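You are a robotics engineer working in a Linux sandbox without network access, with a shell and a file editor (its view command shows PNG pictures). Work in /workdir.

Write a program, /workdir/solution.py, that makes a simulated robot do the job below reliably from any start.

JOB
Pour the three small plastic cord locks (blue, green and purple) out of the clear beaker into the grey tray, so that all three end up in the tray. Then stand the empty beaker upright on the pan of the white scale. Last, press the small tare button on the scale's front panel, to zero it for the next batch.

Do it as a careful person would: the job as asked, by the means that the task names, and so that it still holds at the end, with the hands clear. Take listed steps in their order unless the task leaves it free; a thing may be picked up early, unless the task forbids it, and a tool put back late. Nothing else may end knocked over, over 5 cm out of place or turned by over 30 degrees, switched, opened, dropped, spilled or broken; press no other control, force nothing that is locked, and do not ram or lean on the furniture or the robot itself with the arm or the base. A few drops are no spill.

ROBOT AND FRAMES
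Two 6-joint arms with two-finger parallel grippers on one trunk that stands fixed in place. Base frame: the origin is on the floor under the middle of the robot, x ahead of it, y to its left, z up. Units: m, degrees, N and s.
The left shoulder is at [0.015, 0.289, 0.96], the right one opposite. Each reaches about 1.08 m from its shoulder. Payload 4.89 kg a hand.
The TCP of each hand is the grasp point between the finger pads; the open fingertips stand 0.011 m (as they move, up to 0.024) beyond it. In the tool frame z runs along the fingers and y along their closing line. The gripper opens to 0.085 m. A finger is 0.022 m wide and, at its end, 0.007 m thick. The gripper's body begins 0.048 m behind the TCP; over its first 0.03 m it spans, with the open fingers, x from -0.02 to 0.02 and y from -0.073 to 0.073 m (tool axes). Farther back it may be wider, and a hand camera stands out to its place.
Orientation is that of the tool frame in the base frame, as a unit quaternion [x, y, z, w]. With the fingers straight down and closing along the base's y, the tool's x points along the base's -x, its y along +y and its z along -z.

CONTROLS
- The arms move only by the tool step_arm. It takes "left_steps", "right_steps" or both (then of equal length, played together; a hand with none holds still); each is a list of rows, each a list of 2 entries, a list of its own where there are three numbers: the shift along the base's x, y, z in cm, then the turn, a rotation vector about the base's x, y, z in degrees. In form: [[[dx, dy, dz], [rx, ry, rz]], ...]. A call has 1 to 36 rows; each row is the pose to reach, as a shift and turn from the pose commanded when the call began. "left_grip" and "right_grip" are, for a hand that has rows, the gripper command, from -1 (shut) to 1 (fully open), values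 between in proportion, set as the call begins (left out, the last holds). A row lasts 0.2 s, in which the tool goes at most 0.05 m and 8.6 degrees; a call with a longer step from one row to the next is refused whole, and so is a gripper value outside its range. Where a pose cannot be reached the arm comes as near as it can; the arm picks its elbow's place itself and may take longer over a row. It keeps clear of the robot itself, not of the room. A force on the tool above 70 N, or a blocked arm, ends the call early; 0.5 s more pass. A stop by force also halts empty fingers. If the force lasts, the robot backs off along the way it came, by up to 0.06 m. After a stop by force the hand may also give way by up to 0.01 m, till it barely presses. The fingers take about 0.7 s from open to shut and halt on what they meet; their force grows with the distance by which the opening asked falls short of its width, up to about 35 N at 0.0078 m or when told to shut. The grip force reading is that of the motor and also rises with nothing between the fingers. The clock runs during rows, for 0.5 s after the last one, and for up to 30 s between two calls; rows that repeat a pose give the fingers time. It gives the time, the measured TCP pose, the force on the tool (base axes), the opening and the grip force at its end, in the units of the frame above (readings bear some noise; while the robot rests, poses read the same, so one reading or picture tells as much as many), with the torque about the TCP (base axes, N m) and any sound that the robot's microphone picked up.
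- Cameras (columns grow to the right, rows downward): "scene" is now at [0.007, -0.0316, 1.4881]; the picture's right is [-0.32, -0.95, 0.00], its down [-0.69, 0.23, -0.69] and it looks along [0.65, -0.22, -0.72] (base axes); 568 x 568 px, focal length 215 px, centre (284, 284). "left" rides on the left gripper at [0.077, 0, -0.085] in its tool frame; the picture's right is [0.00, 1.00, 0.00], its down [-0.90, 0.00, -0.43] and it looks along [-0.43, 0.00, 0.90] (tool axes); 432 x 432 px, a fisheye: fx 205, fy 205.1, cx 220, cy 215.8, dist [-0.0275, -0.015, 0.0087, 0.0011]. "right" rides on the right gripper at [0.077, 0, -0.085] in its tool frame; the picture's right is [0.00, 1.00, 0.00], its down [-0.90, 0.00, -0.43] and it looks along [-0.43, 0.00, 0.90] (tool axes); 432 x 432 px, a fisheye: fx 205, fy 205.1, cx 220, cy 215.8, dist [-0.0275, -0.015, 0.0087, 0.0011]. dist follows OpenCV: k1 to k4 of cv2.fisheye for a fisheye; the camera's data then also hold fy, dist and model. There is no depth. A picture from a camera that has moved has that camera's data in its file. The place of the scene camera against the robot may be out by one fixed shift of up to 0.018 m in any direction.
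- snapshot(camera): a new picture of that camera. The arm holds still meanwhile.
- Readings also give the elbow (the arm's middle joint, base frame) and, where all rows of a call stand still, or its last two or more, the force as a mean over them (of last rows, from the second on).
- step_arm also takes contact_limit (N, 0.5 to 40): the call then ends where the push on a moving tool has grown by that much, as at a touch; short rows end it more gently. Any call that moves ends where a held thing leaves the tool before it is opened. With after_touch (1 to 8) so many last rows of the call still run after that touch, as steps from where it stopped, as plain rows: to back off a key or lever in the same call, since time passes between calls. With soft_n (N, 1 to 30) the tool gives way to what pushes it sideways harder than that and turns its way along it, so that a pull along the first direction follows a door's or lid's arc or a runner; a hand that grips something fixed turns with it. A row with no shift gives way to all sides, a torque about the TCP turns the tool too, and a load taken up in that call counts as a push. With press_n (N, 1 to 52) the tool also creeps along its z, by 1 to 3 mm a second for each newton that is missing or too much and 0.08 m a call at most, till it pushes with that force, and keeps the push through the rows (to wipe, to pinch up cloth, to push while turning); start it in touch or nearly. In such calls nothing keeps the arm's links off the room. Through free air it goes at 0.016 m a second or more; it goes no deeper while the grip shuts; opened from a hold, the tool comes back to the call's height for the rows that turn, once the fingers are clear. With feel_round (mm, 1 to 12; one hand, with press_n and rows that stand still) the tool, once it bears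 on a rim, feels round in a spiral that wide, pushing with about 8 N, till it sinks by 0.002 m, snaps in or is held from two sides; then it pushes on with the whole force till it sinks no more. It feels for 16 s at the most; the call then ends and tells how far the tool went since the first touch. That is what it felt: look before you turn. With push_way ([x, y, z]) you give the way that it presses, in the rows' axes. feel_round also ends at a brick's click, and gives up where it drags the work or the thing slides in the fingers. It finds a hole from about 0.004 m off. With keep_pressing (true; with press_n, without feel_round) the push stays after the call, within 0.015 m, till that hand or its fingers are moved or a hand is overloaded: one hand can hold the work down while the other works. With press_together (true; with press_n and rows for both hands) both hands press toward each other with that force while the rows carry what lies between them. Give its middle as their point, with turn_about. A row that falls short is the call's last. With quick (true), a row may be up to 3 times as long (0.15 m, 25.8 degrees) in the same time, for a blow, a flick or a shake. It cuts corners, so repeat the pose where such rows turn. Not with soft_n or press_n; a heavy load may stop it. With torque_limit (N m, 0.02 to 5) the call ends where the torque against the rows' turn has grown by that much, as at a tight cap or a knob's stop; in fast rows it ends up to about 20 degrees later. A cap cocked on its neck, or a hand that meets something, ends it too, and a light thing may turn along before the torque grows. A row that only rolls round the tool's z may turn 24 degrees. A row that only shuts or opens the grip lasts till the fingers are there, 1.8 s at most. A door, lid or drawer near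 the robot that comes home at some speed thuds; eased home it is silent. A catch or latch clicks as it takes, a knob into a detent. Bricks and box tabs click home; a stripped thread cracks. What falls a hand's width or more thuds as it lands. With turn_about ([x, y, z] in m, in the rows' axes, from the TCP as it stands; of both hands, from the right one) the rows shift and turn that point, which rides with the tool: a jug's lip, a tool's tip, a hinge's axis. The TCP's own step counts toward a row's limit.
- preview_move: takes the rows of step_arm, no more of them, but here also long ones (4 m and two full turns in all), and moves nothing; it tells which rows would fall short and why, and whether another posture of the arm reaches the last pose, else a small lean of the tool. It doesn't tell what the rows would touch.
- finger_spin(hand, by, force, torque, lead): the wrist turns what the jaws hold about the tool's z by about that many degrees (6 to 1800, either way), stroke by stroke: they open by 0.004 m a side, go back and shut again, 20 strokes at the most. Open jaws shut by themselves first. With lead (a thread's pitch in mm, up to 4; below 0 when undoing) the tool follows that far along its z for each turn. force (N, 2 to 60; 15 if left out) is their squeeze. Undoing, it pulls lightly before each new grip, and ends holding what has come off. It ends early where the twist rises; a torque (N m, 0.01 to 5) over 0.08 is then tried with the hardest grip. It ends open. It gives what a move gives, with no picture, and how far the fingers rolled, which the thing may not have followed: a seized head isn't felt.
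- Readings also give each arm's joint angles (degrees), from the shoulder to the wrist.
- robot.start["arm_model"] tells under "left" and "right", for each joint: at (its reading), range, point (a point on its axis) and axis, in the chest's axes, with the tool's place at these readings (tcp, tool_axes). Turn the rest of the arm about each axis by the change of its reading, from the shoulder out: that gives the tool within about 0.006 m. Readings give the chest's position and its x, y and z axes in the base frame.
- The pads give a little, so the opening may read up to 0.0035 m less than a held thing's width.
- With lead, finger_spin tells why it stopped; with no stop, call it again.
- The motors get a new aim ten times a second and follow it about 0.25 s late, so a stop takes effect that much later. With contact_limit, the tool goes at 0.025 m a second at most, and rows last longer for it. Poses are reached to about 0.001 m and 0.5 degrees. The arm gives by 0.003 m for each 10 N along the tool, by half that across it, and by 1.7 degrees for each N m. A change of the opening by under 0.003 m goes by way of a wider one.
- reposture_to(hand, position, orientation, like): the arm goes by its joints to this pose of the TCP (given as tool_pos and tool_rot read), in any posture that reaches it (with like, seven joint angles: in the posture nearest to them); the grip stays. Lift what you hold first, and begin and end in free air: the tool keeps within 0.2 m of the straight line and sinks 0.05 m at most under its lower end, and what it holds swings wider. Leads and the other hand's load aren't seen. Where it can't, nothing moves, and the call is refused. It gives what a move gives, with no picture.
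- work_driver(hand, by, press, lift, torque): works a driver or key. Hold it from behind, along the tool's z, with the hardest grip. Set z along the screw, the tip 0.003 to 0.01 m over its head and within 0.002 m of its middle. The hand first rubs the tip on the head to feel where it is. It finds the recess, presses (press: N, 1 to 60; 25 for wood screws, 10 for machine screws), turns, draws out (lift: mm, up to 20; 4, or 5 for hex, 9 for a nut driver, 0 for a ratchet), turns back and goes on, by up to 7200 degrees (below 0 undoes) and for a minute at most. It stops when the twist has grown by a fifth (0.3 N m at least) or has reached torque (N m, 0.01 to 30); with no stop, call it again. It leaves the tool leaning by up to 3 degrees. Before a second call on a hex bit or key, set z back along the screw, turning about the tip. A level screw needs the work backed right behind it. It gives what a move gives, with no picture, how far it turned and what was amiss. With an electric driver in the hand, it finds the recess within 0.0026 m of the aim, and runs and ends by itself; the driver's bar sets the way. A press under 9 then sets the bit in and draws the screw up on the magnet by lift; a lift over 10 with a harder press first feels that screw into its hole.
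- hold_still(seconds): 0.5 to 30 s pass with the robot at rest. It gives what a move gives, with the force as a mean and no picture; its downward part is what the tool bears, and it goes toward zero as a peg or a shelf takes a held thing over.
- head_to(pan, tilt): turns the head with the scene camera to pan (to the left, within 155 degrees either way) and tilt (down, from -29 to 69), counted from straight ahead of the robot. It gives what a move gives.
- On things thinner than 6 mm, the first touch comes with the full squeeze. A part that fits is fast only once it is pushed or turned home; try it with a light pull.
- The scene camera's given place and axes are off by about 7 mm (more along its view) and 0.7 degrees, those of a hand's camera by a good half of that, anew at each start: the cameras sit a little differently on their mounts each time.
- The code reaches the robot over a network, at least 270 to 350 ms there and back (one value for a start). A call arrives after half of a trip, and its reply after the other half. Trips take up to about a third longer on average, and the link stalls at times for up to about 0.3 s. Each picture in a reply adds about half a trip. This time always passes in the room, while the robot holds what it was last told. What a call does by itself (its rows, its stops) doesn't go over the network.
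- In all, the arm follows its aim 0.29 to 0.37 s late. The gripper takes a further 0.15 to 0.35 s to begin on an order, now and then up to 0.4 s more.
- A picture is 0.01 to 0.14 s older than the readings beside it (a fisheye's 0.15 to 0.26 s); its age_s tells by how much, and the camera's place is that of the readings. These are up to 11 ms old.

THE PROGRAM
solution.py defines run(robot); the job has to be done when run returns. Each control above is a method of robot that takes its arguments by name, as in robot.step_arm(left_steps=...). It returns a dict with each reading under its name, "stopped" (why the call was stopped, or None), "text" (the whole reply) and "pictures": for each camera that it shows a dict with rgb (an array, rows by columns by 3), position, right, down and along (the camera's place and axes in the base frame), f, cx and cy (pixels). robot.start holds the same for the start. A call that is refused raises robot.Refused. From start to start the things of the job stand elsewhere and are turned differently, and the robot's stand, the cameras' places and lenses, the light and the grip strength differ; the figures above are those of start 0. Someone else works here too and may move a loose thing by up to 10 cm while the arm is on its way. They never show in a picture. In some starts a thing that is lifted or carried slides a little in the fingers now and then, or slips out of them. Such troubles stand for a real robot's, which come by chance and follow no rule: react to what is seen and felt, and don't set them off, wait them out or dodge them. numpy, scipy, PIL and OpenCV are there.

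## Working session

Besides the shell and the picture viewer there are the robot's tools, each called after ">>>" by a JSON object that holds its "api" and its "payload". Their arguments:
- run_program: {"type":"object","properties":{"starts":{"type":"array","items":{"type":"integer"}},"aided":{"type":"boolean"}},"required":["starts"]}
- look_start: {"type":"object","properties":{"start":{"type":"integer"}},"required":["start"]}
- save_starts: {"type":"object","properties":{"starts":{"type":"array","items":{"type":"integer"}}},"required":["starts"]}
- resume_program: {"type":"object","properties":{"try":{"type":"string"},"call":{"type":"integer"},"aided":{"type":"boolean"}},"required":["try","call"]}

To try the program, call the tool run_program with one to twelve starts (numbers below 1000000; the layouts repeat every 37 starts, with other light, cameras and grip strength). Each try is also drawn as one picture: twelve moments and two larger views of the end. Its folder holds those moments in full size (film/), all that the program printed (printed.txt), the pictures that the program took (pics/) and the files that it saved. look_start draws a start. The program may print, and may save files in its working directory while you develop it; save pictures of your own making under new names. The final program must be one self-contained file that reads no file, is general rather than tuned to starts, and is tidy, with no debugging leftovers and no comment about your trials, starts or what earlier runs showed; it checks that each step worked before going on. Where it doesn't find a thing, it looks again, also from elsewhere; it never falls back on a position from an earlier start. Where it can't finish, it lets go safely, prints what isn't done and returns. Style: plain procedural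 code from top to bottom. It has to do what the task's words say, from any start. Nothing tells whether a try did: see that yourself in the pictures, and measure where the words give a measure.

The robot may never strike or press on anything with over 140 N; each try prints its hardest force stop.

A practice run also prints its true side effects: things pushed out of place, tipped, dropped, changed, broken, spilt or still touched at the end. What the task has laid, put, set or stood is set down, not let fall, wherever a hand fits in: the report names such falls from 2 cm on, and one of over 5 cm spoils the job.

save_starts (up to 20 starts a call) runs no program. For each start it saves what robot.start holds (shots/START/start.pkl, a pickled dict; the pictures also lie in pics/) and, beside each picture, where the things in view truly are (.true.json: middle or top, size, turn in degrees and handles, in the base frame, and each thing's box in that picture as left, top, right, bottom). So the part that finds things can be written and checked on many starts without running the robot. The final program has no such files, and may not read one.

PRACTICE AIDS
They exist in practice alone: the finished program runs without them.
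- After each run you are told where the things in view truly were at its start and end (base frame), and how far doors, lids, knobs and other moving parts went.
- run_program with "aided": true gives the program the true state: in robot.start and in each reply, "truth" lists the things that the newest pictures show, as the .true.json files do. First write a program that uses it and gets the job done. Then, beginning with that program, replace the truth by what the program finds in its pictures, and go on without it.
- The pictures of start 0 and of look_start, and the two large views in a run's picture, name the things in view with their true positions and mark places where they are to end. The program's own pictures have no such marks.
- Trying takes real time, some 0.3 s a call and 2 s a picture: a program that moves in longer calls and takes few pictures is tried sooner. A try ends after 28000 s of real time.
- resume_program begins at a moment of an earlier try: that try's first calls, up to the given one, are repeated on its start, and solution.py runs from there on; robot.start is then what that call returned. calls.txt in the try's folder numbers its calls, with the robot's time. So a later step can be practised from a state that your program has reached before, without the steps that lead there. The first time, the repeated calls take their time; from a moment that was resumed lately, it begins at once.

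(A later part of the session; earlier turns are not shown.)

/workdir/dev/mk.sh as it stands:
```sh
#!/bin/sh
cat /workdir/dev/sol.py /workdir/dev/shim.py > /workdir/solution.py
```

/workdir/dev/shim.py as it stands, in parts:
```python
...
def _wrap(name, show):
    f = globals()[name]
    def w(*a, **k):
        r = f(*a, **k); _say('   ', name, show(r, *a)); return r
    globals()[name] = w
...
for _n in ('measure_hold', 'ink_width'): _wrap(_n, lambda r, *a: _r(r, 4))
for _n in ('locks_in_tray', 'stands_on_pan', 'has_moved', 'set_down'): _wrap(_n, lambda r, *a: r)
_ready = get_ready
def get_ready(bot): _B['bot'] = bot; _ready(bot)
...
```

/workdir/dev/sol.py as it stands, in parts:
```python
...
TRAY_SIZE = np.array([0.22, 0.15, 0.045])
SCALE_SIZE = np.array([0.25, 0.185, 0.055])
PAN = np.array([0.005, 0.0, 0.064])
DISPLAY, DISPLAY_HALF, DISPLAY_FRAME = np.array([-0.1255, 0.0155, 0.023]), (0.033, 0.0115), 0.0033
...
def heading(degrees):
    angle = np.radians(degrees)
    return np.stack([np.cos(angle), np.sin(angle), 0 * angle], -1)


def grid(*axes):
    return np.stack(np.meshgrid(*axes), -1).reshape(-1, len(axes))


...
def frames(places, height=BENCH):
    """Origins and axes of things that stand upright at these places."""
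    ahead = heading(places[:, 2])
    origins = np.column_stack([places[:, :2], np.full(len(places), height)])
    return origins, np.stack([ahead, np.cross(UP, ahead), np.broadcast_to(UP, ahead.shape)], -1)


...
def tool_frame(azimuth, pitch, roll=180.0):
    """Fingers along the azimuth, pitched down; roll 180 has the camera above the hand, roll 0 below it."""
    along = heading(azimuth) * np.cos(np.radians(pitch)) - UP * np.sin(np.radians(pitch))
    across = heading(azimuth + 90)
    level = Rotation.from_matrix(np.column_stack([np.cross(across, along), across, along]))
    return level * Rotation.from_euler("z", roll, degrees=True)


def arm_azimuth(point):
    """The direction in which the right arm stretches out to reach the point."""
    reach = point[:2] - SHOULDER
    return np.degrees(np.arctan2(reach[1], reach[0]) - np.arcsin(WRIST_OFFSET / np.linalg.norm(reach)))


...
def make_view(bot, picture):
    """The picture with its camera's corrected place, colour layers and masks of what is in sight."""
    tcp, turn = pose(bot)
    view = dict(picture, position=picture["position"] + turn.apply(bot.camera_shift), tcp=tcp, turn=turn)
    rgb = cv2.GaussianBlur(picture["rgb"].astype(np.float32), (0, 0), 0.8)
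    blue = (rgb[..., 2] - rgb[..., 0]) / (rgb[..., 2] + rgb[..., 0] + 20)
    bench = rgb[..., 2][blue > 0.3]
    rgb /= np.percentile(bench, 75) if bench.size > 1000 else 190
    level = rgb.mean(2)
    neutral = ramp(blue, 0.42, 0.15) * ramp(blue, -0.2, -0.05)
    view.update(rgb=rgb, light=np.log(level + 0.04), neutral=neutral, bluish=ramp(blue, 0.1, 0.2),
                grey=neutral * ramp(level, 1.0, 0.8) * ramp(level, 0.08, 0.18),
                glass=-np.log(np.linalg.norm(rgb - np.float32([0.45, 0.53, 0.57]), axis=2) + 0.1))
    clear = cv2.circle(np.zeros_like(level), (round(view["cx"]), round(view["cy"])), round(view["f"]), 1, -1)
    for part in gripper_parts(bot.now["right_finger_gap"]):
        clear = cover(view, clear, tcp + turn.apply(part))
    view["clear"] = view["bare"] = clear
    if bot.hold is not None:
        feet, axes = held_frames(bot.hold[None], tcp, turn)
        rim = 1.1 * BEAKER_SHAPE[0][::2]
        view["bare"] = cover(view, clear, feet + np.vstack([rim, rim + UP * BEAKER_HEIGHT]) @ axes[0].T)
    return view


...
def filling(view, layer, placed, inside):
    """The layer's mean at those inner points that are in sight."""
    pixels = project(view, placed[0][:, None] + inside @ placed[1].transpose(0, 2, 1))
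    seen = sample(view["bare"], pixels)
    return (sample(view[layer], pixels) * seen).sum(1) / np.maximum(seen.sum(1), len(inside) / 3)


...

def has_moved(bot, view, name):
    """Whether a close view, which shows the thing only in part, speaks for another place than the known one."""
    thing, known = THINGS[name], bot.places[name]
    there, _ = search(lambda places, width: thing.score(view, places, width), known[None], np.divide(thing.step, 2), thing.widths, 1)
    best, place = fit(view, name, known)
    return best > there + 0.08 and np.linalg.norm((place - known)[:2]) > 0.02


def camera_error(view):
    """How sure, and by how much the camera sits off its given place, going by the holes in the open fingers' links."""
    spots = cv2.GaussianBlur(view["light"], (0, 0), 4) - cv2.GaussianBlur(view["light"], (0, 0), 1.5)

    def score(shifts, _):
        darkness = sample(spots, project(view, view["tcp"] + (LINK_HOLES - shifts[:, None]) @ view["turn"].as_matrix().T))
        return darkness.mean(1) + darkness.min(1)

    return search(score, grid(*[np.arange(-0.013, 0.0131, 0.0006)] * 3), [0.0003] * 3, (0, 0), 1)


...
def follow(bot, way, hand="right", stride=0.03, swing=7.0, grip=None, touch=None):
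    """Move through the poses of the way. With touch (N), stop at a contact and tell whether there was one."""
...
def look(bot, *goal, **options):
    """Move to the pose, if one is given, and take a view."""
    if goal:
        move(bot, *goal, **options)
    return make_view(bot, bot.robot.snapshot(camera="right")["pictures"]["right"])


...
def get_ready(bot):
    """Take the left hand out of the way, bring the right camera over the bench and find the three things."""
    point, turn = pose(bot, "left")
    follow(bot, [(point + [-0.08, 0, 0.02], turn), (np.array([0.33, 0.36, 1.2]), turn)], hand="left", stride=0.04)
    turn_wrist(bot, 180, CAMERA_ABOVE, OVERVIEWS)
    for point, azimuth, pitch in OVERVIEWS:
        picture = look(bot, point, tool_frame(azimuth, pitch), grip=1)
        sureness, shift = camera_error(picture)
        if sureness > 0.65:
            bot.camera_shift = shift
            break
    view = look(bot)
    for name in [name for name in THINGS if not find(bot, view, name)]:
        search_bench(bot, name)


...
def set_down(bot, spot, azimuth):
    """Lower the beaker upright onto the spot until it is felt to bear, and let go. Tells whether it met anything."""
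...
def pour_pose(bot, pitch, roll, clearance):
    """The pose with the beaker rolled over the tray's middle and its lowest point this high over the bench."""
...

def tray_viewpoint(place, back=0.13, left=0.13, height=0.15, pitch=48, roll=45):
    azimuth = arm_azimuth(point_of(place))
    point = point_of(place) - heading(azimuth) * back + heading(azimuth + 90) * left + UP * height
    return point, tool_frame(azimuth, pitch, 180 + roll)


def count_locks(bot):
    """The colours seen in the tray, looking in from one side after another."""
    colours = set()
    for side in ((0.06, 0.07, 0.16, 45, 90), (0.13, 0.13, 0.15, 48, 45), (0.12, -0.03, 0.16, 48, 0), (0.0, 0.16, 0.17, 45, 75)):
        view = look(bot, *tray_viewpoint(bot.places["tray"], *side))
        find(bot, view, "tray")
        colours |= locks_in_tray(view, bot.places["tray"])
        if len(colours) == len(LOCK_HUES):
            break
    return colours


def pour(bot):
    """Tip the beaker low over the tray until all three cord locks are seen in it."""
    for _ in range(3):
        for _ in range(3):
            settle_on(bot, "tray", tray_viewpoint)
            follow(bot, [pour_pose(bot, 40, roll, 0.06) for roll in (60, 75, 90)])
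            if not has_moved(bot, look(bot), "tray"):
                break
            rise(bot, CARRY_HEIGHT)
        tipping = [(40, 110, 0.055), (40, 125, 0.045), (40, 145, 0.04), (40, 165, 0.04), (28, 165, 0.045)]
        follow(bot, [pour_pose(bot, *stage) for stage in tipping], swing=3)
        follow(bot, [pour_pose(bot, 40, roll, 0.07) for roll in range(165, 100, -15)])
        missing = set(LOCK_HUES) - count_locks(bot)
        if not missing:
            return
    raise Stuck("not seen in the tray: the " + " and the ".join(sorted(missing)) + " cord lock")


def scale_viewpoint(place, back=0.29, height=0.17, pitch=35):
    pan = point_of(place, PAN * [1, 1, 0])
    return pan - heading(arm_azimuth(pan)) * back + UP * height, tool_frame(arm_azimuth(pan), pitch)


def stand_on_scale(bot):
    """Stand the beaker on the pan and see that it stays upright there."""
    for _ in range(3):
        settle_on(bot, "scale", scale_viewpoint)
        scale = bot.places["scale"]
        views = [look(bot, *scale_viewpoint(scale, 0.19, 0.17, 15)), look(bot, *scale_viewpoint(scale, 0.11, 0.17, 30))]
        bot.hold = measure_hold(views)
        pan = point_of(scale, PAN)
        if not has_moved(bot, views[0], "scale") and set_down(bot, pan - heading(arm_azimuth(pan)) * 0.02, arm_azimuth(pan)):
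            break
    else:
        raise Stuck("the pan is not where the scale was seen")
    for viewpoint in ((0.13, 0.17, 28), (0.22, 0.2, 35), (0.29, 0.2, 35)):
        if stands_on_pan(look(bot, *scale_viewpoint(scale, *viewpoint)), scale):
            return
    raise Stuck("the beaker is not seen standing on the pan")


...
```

View /workdir/pics/g.png

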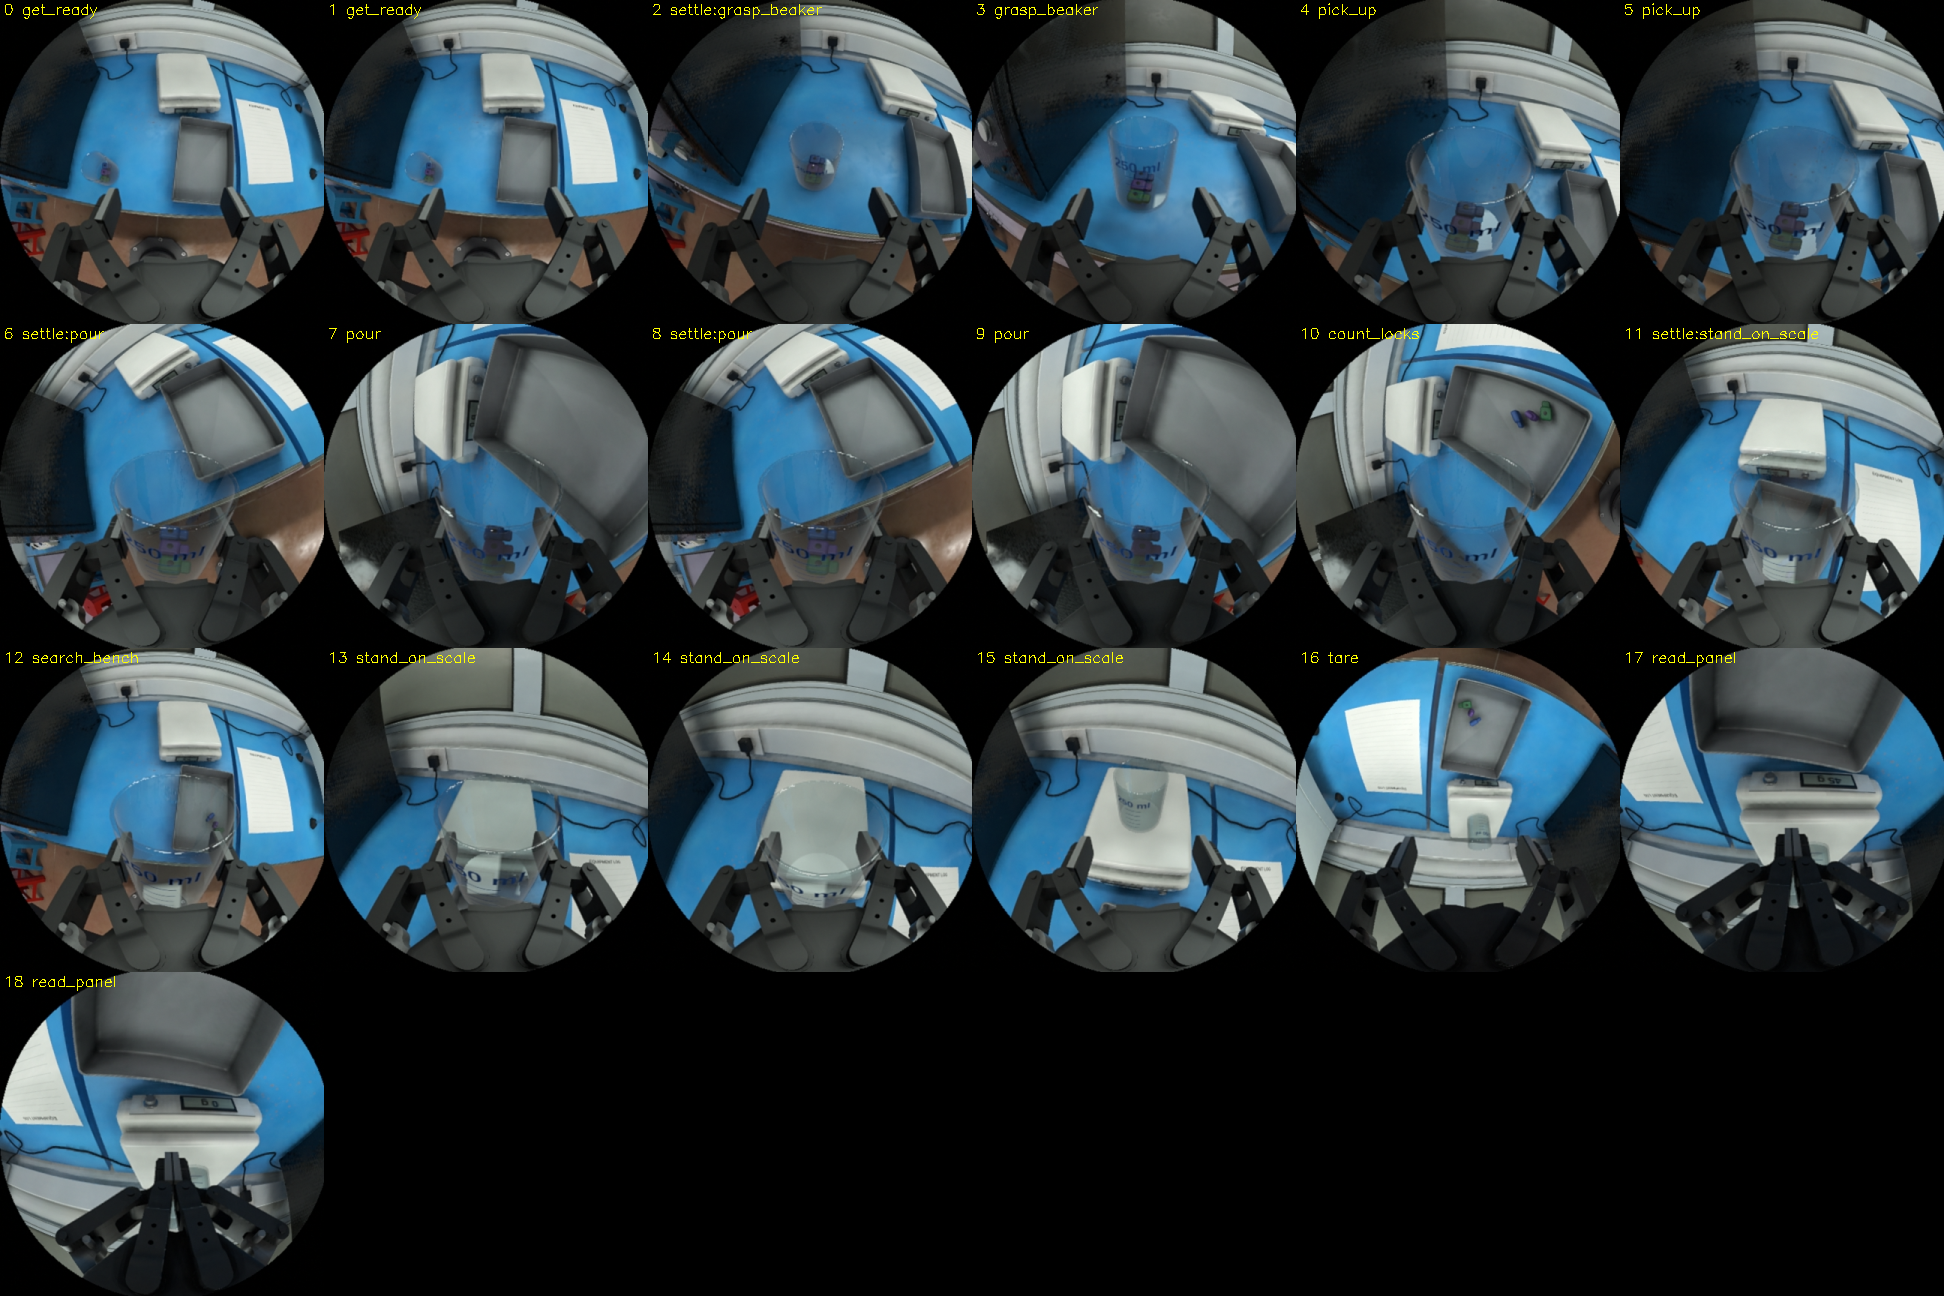

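```bash
cd /workdir/dev && python - <<'E'
import re
s=open('sol.py').read()
a=s.index('def has_moved'); b=s.index('def camera_error')
s=s[:a]+'''def still_there(view, layer, place, size, height):
    """Whether a close view shows the layer's colour all over a face of this size at the place."""
    spots = grid(*[np.linspace(-0.45, 0.45, 12) * side for side in size], [height])
    return filling(dict(view, bare=view["clear"]), layer, frames(place[None]), spots)[0] > 0.88


'''+s[b:]
s=s.replace('''            if not has_moved(bot, look(bot), "tray"):''','''            if still_there(look(bot), "grey", bot.places["tray"], TRAY_SIZE[:2], 0.035):''')
s=s.replace('''        if not has_moved(bot, views[0], "scale") and set_down(bot, pan - heading(arm_azimuth(pan)) * 0.02, arm_azimuth(pan)):
            break''','''        if still_there(views[1], "neutral", scale, PAN_SIZE, PAN[2]):
            if set_down(bot, pan - heading(arm_azimuth(pan)) * 0.02, arm_azimuth(pan)):
                break''')
s=s.replace("PAN = np.array([0.005, 0.0, 0.064])","PAN, PAN_SIZE = np.array([0.005, 0.0, 0.064]), (0.21, 0.165)")
s=s.replace("def tray_viewpoint(place, back=0.13, left=0.13, height=0.15, pitch=48, roll=45):","def tray_viewpoint(place, back=0.06, left=0.07, height=0.16, pitch=45, roll=85):")
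s=s.replace("for side in ((0.06, 0.07, 0.16, 45, 90), (0.13","for side in ((), (0.13")
s=s.replace("follow(bot, [pour_pose(bot, 40, roll, 0.06) for roll in (60, 75, 90)])\n            if still_there(look(bot), ","if still_there(look(bot, *pour_pose(bot, 40, 95, 0.06)), ")
s=s.replace("def scale_viewpoint(place, back=0.29, height=0.17, pitch=35):","def scale_viewpoint(place, back=0.33, height=0.17, pitch=48):")
s=s.replace('''        picture = look(bot, point, tool_frame(azimuth, pitch), grip=1)
        sureness, shift = camera_error(picture)
        if sureness > 0.65:
            bot.camera_shift = shift
            break
    view = look(bot)
''','''        view = look(bot, point, tool_frame(azimuth, pitch), grip=1)
        sureness, shift = camera_error(view)
        if sureness > 0.65:
            bot.camera_shift = shift
            view = make_view(bot, view["picture"])
            break
''').replace('''view = dict(picture, position=picture["position"] + turn.apply(bot.camera_shift), tcp=tcp, turn=turn)''','''view = dict(picture, picture=picture, position=picture["position"] + turn.apply(bot.camera_shift), tcp=tcp, turn=turn)''')
open('sol.py','w').write(s)
s=open('shim.py').read()
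s=s.replace("'has_moved', ","")
s=s.replace("_ready = get_ready","""_wrap('still_there', lambda r, v, l, p, size, h: f"{r} {filling(dict(v, bare=v['clear']), l, frames(p[None]), grid(*[np.linspace(-0.45, 0.45, 12) * x for x in size], [h]))[0]:.2f}")
_ready = get_ready""")
open('shim.py','w').write(s)
E
./mk.sh; sed -n '/^def pour(bot/,/^def scale_view/p' sol.py
```

```text
def pour(bot):
    """Tip the beaker low over the tray until all three cord locks are seen in it."""
    for _ in range(3):
        for _ in range(3):
            settle_on(bot, "tray", tray_viewpoint)
            if still_there(look(bot, *pour_pose(bot, 40, 95, 0.06)), "grey", bot.places["tray"], TRAY_SIZE[:2], 0.035):
                break
            rise(bot, CARRY_HEIGHT)
        tipping = [(40, 110, 0.055), (40, 125, 0.045), (40, 145, 0.04), (40, 165, 0.04), (28, 165, 0.045)]
        follow(bot, [pour_pose(bot, *stage) for stage in tipping], swing=3)
        follow(bot, [pour_pose(bot, 40, roll, 0.07) for roll in range(165, 100, -15)])
        missing = set(LOCK_HUES) - count_locks(bot)
        if not missing:
            return
    raise Stuck("not seen in the tray: the " + " and the ".join(sorted(missing)) + " cord lock")


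def scale_viewpoint(place, back=0.33, height=0.17, pitch=48):
```

>>> {"api": "run_program", "payload": {"starts": [18,19,20,21,22,24,25,26,27,28,29,30], "aided": true}}

```text
start 18: the program ran to its end; ended at 94 s after 48 calls; force stops 0; side effects: none; picture: runs/009_start18/film.png
truly, at the start (base frame, m): beaker middle [0.68, 0.199, 0.845], turned -90.0 degrees; sample tray middle [0.726, -0.048, 0.822], turned 117.0 degrees; cord lock middle [0.662, 0.2, 0.809], turned -92.0 degrees; parts scale pan top [1.009, -0.002, 0.864], turned -82.0 degrees; computer power button middle [0.608, 0.368, 0.923], slid to -0.0 (shut 0.0, open 0.003); computer middle [0.838, 0.41, 1.012], turned -90.0 degrees
truly, at the end (base frame, m): beaker middle [0.989, -0.008, 0.909], turned -92.0 degrees; sample tray middle [0.726, -0.048, 0.822], turned 117.0 degrees; cord lock middle [0.748, -0.131, 0.809], turned 60.0 degrees; cord lock middle [0.697, -0.08, 0.809], turned -103.0 degrees; cord lock middle [0.724, -0.101, 0.809], turned -95.0 degrees; parts scale pan top [1.009, -0.002, 0.864], turned -82.0 degrees; computer power button middle [0.608, 0.368, 0.923], slid to -0.0 (shut 0.0, open 0.003); log sheet middle [0.83, -0.3, 0.8]
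truly, parts that move: computer power button slides from 0 (shut) to 3 (open) mm: -0 at the start, -0 to -0 on the way, -0 at the end; parts scale tare button slides from 0 (shut) to 3 (open) mm: -0 at the start, -0 to 2.8 on the way, -0 at the end; computer bench fourth door turns from 0 (shut) to 100 (open) degrees: 0 at the start, 0 to 0 on the way, 0 at the end
Done: the cord locks are in the tray, the beaker stands on the scale and the scale reads zero.
pics 15 cpu 4

start 19: the program ran to its end; ended at 99 s after 48 calls; force stops 0; side effects: none; picture: runs/009_start19/film.png
truly, at the start (base frame, m): beaker middle [0.68, 0.199, 0.845], turned -90.0 degrees; sample tray middle [0.731, -0.04, 0.822], turned 112.0 degrees; cord lock middle [0.662, 0.2, 0.809], turned -92.0 degrees; cord lock middle [0.68, 0.2, 0.809], turned -90.0 degrees; cord lock middle [0.698, 0.2, 0.809], turned -88.0 degrees; parts scale pan top [1.009, -0.002, 0.864], turned -82.0 degrees; computer power button middle [0.608, 0.368, 0.923], slid to -0.0 (shut 0.0, open 0.003); computer middle [0.838, 0.41, 1.012], turned -90.0 degrees
truly, at the end (base frame, m): beaker middle [0.989, -0.006, 0.909], turned -90.0 degrees; sample tray middle [0.731, -0.04, 0.822], turned 112.0 degrees; cord lock middle [0.756, -0.106, 0.809], turned 12.0 degrees; cord lock middle [0.745, -0.082, 0.809], turned -135.0 degrees; cord lock middle [0.679, -0.064, 0.809], turned -163.0 degrees; parts scale pan top [1.009, -0.002, 0.864], turned -82.0 degrees; computer power button middle [0.608, 0.368, 0.923], slid to -0.0 (shut 0.0, open 0.003); log sheet middle [0.83, -0.3, 0.8]
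truly, parts that move: computer power button slides from 0 (shut) to 3 (open) mm: -0 at the start, -0 to -0 on the way, -0 at the end; parts scale tare button slides from 0 (shut) to 3 (open) mm: -0 at the start, -0 to 2.8 on the way, -0 at the end; computer bench fourth door turns from 0 (shut) to 100 (open) degrees: 0 at the start, 0 to 0 on the way, 0 at the end
Done: the cord locks are in the tray, the beaker stands on the scale and the scale reads zero.
pics 15 cpu 4

start 20: the program ran to its end; ended at 98 s after 48 calls; force stops 0; side effects: none; picture: runs/009_start20/film.png
truly, at the start (base frame, m): beaker middle [0.63, 0.149, 0.845], turned -90.0 degrees; sample tray middle [0.618, -0.088, 0.823], turned 54.0 degrees; cord lock middle [0.612, 0.15, 0.809], turned -92.0 degrees; cord lock middle [0.63, 0.15, 0.809], turned -90.0 degrees; cord lock middle [0.648, 0.15, 0.809], turned -88.0 degrees; parts scale pan top [0.959, -0.052, 0.864], turned -82.0 degrees; computer power button middle [0.558, 0.318, 0.923], slid to -0.0 (shut 0.0, open 0.003); computer middle [0.788, 0.36, 1.012], turned -90.0 degrees; log sheet middle [0.78, -0.35, 0.8]
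truly, at the end (base frame, m): beaker middle [0.935, -0.055, 0.909], turned -88.0 degrees; sample tray middle [0.618, -0.088, 0.823], turned 54.0 degrees; cord lock middle [0.611, -0.182, 0.81], turned 166.0 degrees; cord lock middle [0.6, -0.132, 0.81], turned 151.0 degrees; cord lock middle [0.615, -0.113, 0.81], turned -63.0 degrees; parts scale pan top [0.959, -0.052, 0.864], turned -82.0 degrees; computer power button middle [0.558, 0.318, 0.923], slid to -0.0 (shut 0.0, open 0.003); log sheet middle [0.78, -0.35, 0.8]
truly, parts that move: computer power button slides from 0 (shut) to 3 (open) mm: -0 at the start, -0 to -0 on the way, -0 at the end; parts scale tare button slides from 0 (shut) to 3 (open) mm: -0 at the start, -0 to 2.7 on the way, -0 at the end; computer bench fourth door turns from 0 (shut) to 100 (open) degrees: 0 at the start, 0 to 0 on the way, 0 at the end
Done: the cord locks are in the tray, the beaker stands on the scale and the scale reads zero.
pics 15 cpu 4

start 21: the program ran to its end; ended at 93 s after 48 calls; force stops 0; side effects: none; picture: runs/009_start21/film.png
truly, at the start (base frame, m): beaker middle [0.63, 0.199, 0.845], turned -90.0 degrees; sample tray middle [0.634, -0.049, 0.823], turned 42.0 degrees; cord lock middle [0.612, 0.2, 0.809], turned -92.0 degrees; cord lock middle [0.63, 0.2, 0.809], turned -90.0 degrees; cord lock middle [0.648, 0.2, 0.809], turned -88.0 degrees; parts scale pan top [0.959, -0.002, 0.864], turned -82.0 degrees; computer power button middle [0.558, 0.368, 0.923], slid to -0.0 (shut 0.0, open 0.003)
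truly, at the end (base frame, m): beaker middle [0.937, -0.006, 0.909], turned -90.0 degrees; sample tray middle [0.634, -0.049, 0.823], turned 42.0 degrees; cord lock middle [0.635, -0.113, 0.81], turned -5.0 degrees; cord lock middle [0.615, -0.07, 0.813], turned -151.0 degrees; cord lock middle [0.662, -0.082, 0.813], turned 88.0 degrees; parts scale pan top [0.959, -0.002, 0.864], turned -82.0 degrees; computer power button middle [0.558, 0.368, 0.923], slid to -0.0 (shut 0.0, open 0.003); log sheet middle [0.78, -0.3, 0.8]
truly, parts that move: computer power button slides from 0 (shut) to 3 (open) mm: -0 at the start, -0 to -0 on the way, -0 at the end; parts scale tare button slides from 0 (shut) to 3 (open) mm: -0 at the start, -0 to 2.6 on the way, -0 at the end; computer bench fourth door turns from 0 (shut) to 100 (open) degrees: 0 at the start, 0 to 0 on the way, 0 at the end
Done: the cord locks are in the tray, the beaker stands on the scale and the scale reads zero.
pics 15 cpu 4

start 22: the program ran to its end; ended at 97 s after 48 calls; force stops 0; side effects: none; picture: runs/009_start22/film.png
truly, at the start (base frame, m): beaker middle [0.63, 0.149, 0.845], turned -90.0 degrees; sample tray middle [0.649, -0.101, 0.822], turned 100.0 degrees; cord lock middle [0.612, 0.15, 0.809], turned -92.0 degrees; cord lock middle [0.63, 0.15, 0.809], turned -90.0 degrees; cord lock middle [0.648, 0.15, 0.809], turned -88.0 degrees; parts scale pan top [0.959, -0.052, 0.864], turned -82.0 degrees; computer power button middle [0.558, 0.318, 0.923], slid to -0.0 (shut 0.0, open 0.003); computer middle [0.788, 0.36, 1.012], turned -90.0 degrees
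truly, at the end (base frame, m): beaker middle [0.936, -0.056, 0.909], turned -88.0 degrees; sample tray middle [0.649, -0.101, 0.822], turned 100.0 degrees; cord lock middle [0.614, -0.189, 0.809], turned 58.0 degrees; cord lock middle [0.631, -0.151, 0.809], turned 177.0 degrees; cord lock middle [0.637, -0.114, 0.809], turned -24.0 degrees; parts scale pan top [0.959, -0.052, 0.864], turned -82.0 degrees; computer power button middle [0.558, 0.318, 0.923], slid to -0.0 (shut 0.0, open 0.003); log sheet middle [0.78, -0.35, 0.8]
truly, parts that move: computer power button slides from 0 (shut) to 3 (open) mm: -0 at the start, -0 to -0 on the way, -0 at the end; parts scale tare button slides from 0 (shut) to 3 (open) mm: -0 at the start, -0 to 2.6 on the way, -0 at the end; computer bench fourth door turns from 0 (shut) to 100 (open) degrees: 0 at the start, 0 to 0 on the way, 0 at the end
Done: the cord locks are in the tray, the beaker stands on the scale and the scale reads zero.
pics 15 cpu 4

start 24: the program ran to its end; ended at 94 s after 48 calls; force stops 0; side effects: none; picture: runs/009_start24/film.png
truly, at the start (base frame, m): beaker middle [0.63, 0.199, 0.845], turned -90.0 degrees; sample tray middle [0.63, -0.04, 0.823], turned 152.0 degrees; cord lock middle [0.612, 0.2, 0.809], turned -92.0 degrees; cord lock middle [0.63, 0.2, 0.809], turned -90.0 degrees; cord lock middle [0.648, 0.2, 0.809], turned -88.0 degrees; parts scale pan top [0.959, -0.002, 0.864], turned -82.0 degrees; computer power button middle [0.558, 0.368, 0.923], slid to -0.0 (shut 0.0, open 0.003); computer middle [0.788, 0.41, 1.012], turned -90.0 degrees
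truly, at the end (base frame, m): beaker middle [0.945, -0.006, 0.909], turned -86.0 degrees; sample tray middle [0.63, -0.04, 0.823], turned 152.0 degrees; cord lock middle [0.59, -0.071, 0.813], turned 140.0 degrees; cord lock middle [0.62, -0.068, 0.81], turned -114.0 degrees; parts scale pan top [0.959, -0.002, 0.864], turned -82.0 degrees; computer power button middle [0.558, 0.368, 0.923], slid to -0.0 (shut 0.0, open 0.003); log sheet middle [0.78, -0.3, 0.8]
truly, parts that move: computer power button slides from 0 (shut) to 3 (open) mm: -0 at the start, -0 to -0 on the way, -0 at the end; parts scale tare button slides from 0 (shut) to 3 (open) mm: -0 at the start, -0 to 2.5 on the way, -0 at the end; computer bench fourth door turns from 0 (shut) to 100 (open) degrees: 0 at the start, 0 to 0 on the way, 0 at the end
Done: the cord locks are in the tray, the beaker stands on the scale and the scale reads zero.
pics 15 cpu 4

start 25: the program ran to its end; ended at 95 s after 48 calls; force stops 0; side effects: none; picture: runs/009_start25/film.png
truly, at the start (base frame, m): beaker middle [0.63, 0.199, 0.845], turned -90.0 degrees; sample tray middle [0.615, -0.027, 0.823], turned -72.0 degrees; cord lock middle [0.612, 0.2, 0.809], turned -92.0 degrees; cord lock middle [0.63, 0.2, 0.809], turned -90.0 degrees; cord lock middle [0.648, 0.2, 0.809], turned -88.0 degrees; parts scale pan top [0.959, -0.002, 0.864], turned -82.0 degrees; computer power button middle [0.558, 0.368, 0.923], slid to -0.0 (shut 0.0, open 0.003); computer middle [0.788, 0.41, 1.012], turned -90.0 degrees
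truly, at the end (base frame, m): beaker middle [0.941, -0.011, 0.909], turned -90.0 degrees; sample tray middle [0.615, -0.027, 0.823], turned -72.0 degrees; cord lock middle [0.639, -0.118, 0.81], turned 11.0 degrees; cord lock middle [0.626, -0.082, 0.81], turned -108.0 degrees; cord lock middle [0.594, -0.078, 0.81], turned -109.0 degrees; parts scale pan top [0.96, -0.002, 0.864], turned -82.0 degrees; computer power button middle [0.558, 0.368, 0.923], slid to -0.0 (shut 0.0, open 0.003); log sheet middle [0.78, -0.3, 0.8]
truly, parts that move: computer power button slides from 0 (shut) to 3 (open) mm: -0 at the start, -0 to -0 on the way, -0 at the end; parts scale tare button slides from 0 (shut) to 3 (open) mm: -0 at the start, -0 to 1.6 on the way, -0 at the end; computer bench fourth door turns from 0 (shut) to 100 (open) degrees: 0 at the start, 0 to 0 on the way, 0 at the end
Done: the cord locks are in the tray, the beaker stands on the scale and the scale reads zero.
pics 15 cpu 4

start 26: the program ran to its end; ended at 96 s after 48 calls; force stops 0; side effects: none; picture: runs/009_start26/film.png
truly, at the start (base frame, m): beaker middle [0.63, 0.149, 0.845], turned -90.0 degrees; sample tray middle [0.647, -0.088, 0.823], turned -116.0 degrees; cord lock middle [0.612, 0.15, 0.809], turned -92.0 degrees; cord lock middle [0.63, 0.15, 0.809], turned -90.0 degrees; cord lock middle [0.648, 0.15, 0.809], turned -88.0 degrees; parts scale pan top [0.959, -0.052, 0.864], turned -82.0 degrees; computer power button middle [0.558, 0.318, 0.923], slid to -0.0 (shut 0.0, open 0.003); computer middle [0.788, 0.36, 1.012], turned -90.0 degrees
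truly, at the end (base frame, m): beaker middle [0.936, -0.057, 0.909], turned -87.0 degrees; sample tray middle [0.647, -0.088, 0.823], turned -116.0 degrees; cord lock middle [0.657, -0.185, 0.81], turned -65.0 degrees; cord lock middle [0.628, -0.134, 0.81], turned -110.0 degrees; cord lock middle [0.656, -0.112, 0.81], turned 144.0 degrees; parts scale pan top [0.959, -0.052, 0.864], turned -82.0 degrees; computer power button middle [0.558, 0.318, 0.923], slid to -0.0 (shut 0.0, open 0.003); log sheet middle [0.78, -0.35, 0.8]
truly, parts that move: computer power button slides from 0 (shut) to 3 (open) mm: -0 at the start, -0 to -0 on the way, -0 at the end; parts scale tare button slides from 0 (shut) to 3 (open) mm: -0 at the start, -0 to 2.5 on the way, -0 at the end; computer bench fourth door turns from 0 (shut) to 100 (open) degrees: 0 at the start, 0 to 0 on the way, 0 at the end
Done: the cord locks are in the tray, the beaker stands on the scale and the scale reads zero.
pics 15 cpu 4

start 27: the program ran to its end; ended at 95 s after 48 calls; force stops 0; side effects: none; picture: runs/009_start27/film.png
truly, at the start (base frame, m): beaker middle [0.58, 0.199, 0.845], turned -90.0 degrees; sample tray middle [0.59, -0.055, 0.823], turned 110.0 degrees; cord lock middle [0.562, 0.2, 0.809], turned -92.0 degrees; cord lock middle [0.58, 0.2, 0.809], turned -90.0 degrees; cord lock middle [0.598, 0.2, 0.809], turned -88.0 degrees; parts scale pan top [0.909, -0.002, 0.864], turned -82.0 degrees; computer power button middle [0.508, 0.368, 0.923], slid to -0.0 (shut 0.0, open 0.003); computer middle [0.738, 0.41, 1.012], turned -90.0 degrees
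truly, at the end (base frame, m): beaker middle [0.889, -0.009, 0.909], turned -86.0 degrees; sample tray middle [0.59, -0.055, 0.823], turned 110.0 degrees; cord lock middle [0.592, -0.108, 0.813], turned -37.0 degrees; cord lock middle [0.553, -0.084, 0.813], turned 74.0 degrees; cord lock middle [0.616, -0.086, 0.813], turned -18.0 degrees; parts scale pan top [0.909, -0.002, 0.864], turned -82.0 degrees; computer power button middle [0.508, 0.368, 0.923], slid to -0.0 (shut 0.0, open 0.003); log sheet middle [0.73, -0.3, 0.8]; computer middle [0.738, 0.41, 1.012], turned -90.0 degrees
truly, parts that move: computer power button slides from 0 (shut) to 3 (open) mm: -0 at the start, -0 to -0 on the way, -0 at the end; parts scale tare button slides from 0 (shut) to 3 (open) mm: -0 at the start, -0 to 2.8 on the way, -0 at the end; computer bench fourth door turns from 0 (shut) to 100 (open) degrees: 0 at the start, 0 to 0 on the way, 0 at the end
Done: the cord locks are in the tray, the beaker stands on the scale and the scale reads zero.
pics 15 cpu 4

start 28: the program ran to its end; ended at 96 s after 48 calls; force stops 0; side effects: none; picture: runs/009_start28/film.png
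truly, at the start (base frame, m): beaker middle [0.63, 0.099, 0.845], turned -90.0 degrees; sample tray middle [0.645, -0.132, 0.823], turned -59.0 degrees; cord lock middle [0.612, 0.1, 0.809], turned -92.0 degrees; cord lock middle [0.63, 0.1, 0.809], turned -90.0 degrees; cord lock middle [0.648, 0.1, 0.809], turned -88.0 degrees; parts scale pan top [0.959, -0.102, 0.864], turned -82.0 degrees; computer power button middle [0.558, 0.268, 0.923], slid to -0.0 (shut 0.0, open 0.003); computer middle [0.788, 0.31, 1.012], turned -90.0 degrees
truly, at the end (base frame, m): beaker middle [0.941, -0.107, 0.909], turned -96.0 degrees; sample tray middle [0.645, -0.132, 0.823], turned -59.0 degrees; cord lock middle [0.626, -0.204, 0.81], turned -58.0 degrees; cord lock middle [0.618, -0.168, 0.81], turned -175.0 degrees; cord lock middle [0.654, -0.151, 0.81], turned 116.0 degrees; parts scale pan top [0.959, -0.102, 0.864], turned -82.0 degrees; computer power button middle [0.558, 0.268, 0.923], slid to -0.0 (shut 0.0, open 0.003); log sheet middle [0.78, -0.4, 0.8]; pull tester up button middle [0.614, 0.597, 0.954], slid to -0.0 (shut 0.0, open 0.003)
truly, parts that move: computer power button slides from 0 (shut) to 3 (open) mm: -0 at the start, -0 to -0 on the way, -0 at the end; pull tester up button slides from 0 (shut) to 3 (open) mm: -0 at the start, -0 to -0 on the way, -0 at the end; parts scale tare button slides from 0 (shut) to 3 (open) mm: -0 at the start, -0 to 2.7 on the way, -0 at the end; computer bench fourth door turns from 0 (shut) to 100 (open) degrees: 0 at the start, 0 to 0 on the way, 0 at the end
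Done: the cord locks are in the tray, the beaker stands on the scale and the scale reads zero.
pics 15 cpu 4

start 29: the program ran to its end; ended at 98 s after 48 calls; force stops 0; side effects: none; picture: runs/009_start29/film.png
truly, at the start (base frame, m): beaker middle [0.58, 0.149, 0.845], turned -90.0 degrees; sample tray middle [0.568, -0.096, 0.823], turned -178.0 degrees; cord lock middle [0.562, 0.15, 0.809], turned -92.0 degrees; cord lock middle [0.58, 0.15, 0.809], turned -90.0 degrees; cord lock middle [0.598, 0.15, 0.809], turned -88.0 degrees; parts scale pan top [0.909, -0.052, 0.864], turned -82.0 degrees; computer power button middle [0.508, 0.318, 0.923], slid to -0.0 (shut 0.0, open 0.003); computer middle [0.738, 0.36, 1.012], turned -90.0 degrees; log sheet middle [0.73, -0.35, 0.8]
truly, at the end (base frame, m): beaker middle [0.89, -0.058, 0.909], turned -86.0 degrees; sample tray middle [0.568, -0.096, 0.823], turned -178.0 degrees; cord lock middle [0.524, -0.154, 0.81], turned 92.0 degrees; cord lock middle [0.555, -0.15, 0.81], turned -57.0 degrees; cord lock middle [0.539, -0.106, 0.81], turned 115.0 degrees; parts scale pan top [0.909, -0.052, 0.864], turned -82.0 degrees; computer power button middle [0.508, 0.318, 0.923], slid to -0.0 (shut 0.0, open 0.003); log sheet middle [0.73, -0.35, 0.8]; pull tester up button middle [0.564, 0.647, 0.954], slid to -0.0 (shut 0.0, open 0.003); computer middle [0.738, 0.36, 1.012], turned -90.0 degrees
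truly, parts that move: computer power button slides from 0 (shut) to 3 (open) mm: -0 at the start, -0 to -0 on the way, -0 at the end; pull tester up button slides from 0 (shut) to 3 (open) mm: -0 at the start, -0 to -0 on the way, -0 at the end; parts scale tare button slides from 0 (shut) to 3 (open) mm: -0 at the start, -0 to 2.6 on the way, -0 at the end; computer bench fourth door turns from 0 (shut) to 100 (open) degrees: 0 at the start, 0 to 0 on the way, 0 at the end
Done: the cord locks are in the tray, the beaker stands on the scale and the scale reads zero.
pics 15 cpu 4

start 30: the program ran to its end; ended at 98 s after 48 calls; force stops 0; side effects: none; picture: runs/009_start30/film.png
truly, at the start (base frame, m): beaker middle [0.63, 0.199, 0.845], turned -90.0 degrees; sample tray middle [0.695, -0.048, 0.822], turned 80.0 degrees; cord lock middle [0.612, 0.2, 0.809], turned -92.0 degrees; cord lock middle [0.63, 0.2, 0.809], turned -90.0 degrees; cord lock middle [0.648, 0.2, 0.809], turned -88.0 degrees; parts scale pan top [0.959, -0.002, 0.864], turned -82.0 degrees; computer power button middle [0.558, 0.368, 0.923], slid to -0.0 (shut 0.0, open 0.003); computer middle [0.788, 0.41, 1.012], turned -90.0 degrees; log sheet middle [0.78, -0.3, 0.8]
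truly, at the end (base frame, m): beaker middle [0.94, -0.009, 0.909], turned -87.0 degrees; sample tray middle [0.695, -0.048, 0.822], turned 80.0 degrees; cord lock middle [0.705, -0.115, 0.809], turned -71.0 degrees; cord lock middle [0.675, -0.122, 0.809], turned 13.0 degrees; cord lock middle [0.655, -0.065, 0.812], turned 116.0 degrees; parts scale pan top [0.959, -0.002, 0.864], turned -82.0 degrees; computer power button middle [0.558, 0.368, 0.923], slid to -0.0 (shut 0.0, open 0.003); log sheet middle [0.78, -0.3, 0.8]
truly, parts that move: computer power button slides from 0 (shut) to 3 (open) mm: -0 at the start, -0 to -0 on the way, -0 at the end; parts scale tare button slides from 0 (shut) to 3 (open) mm: -0 at the start, -0 to 2.6 on the way, -0 at the end; computer bench fourth door turns from 0 (shut) to 100 (open) degrees: 0 at the start, 0 to 0 on the way, 0 at the end
Done: the cord locks are in the tray, the beaker stands on the scale and the scale reads zero.
pics 15 cpu 4
```

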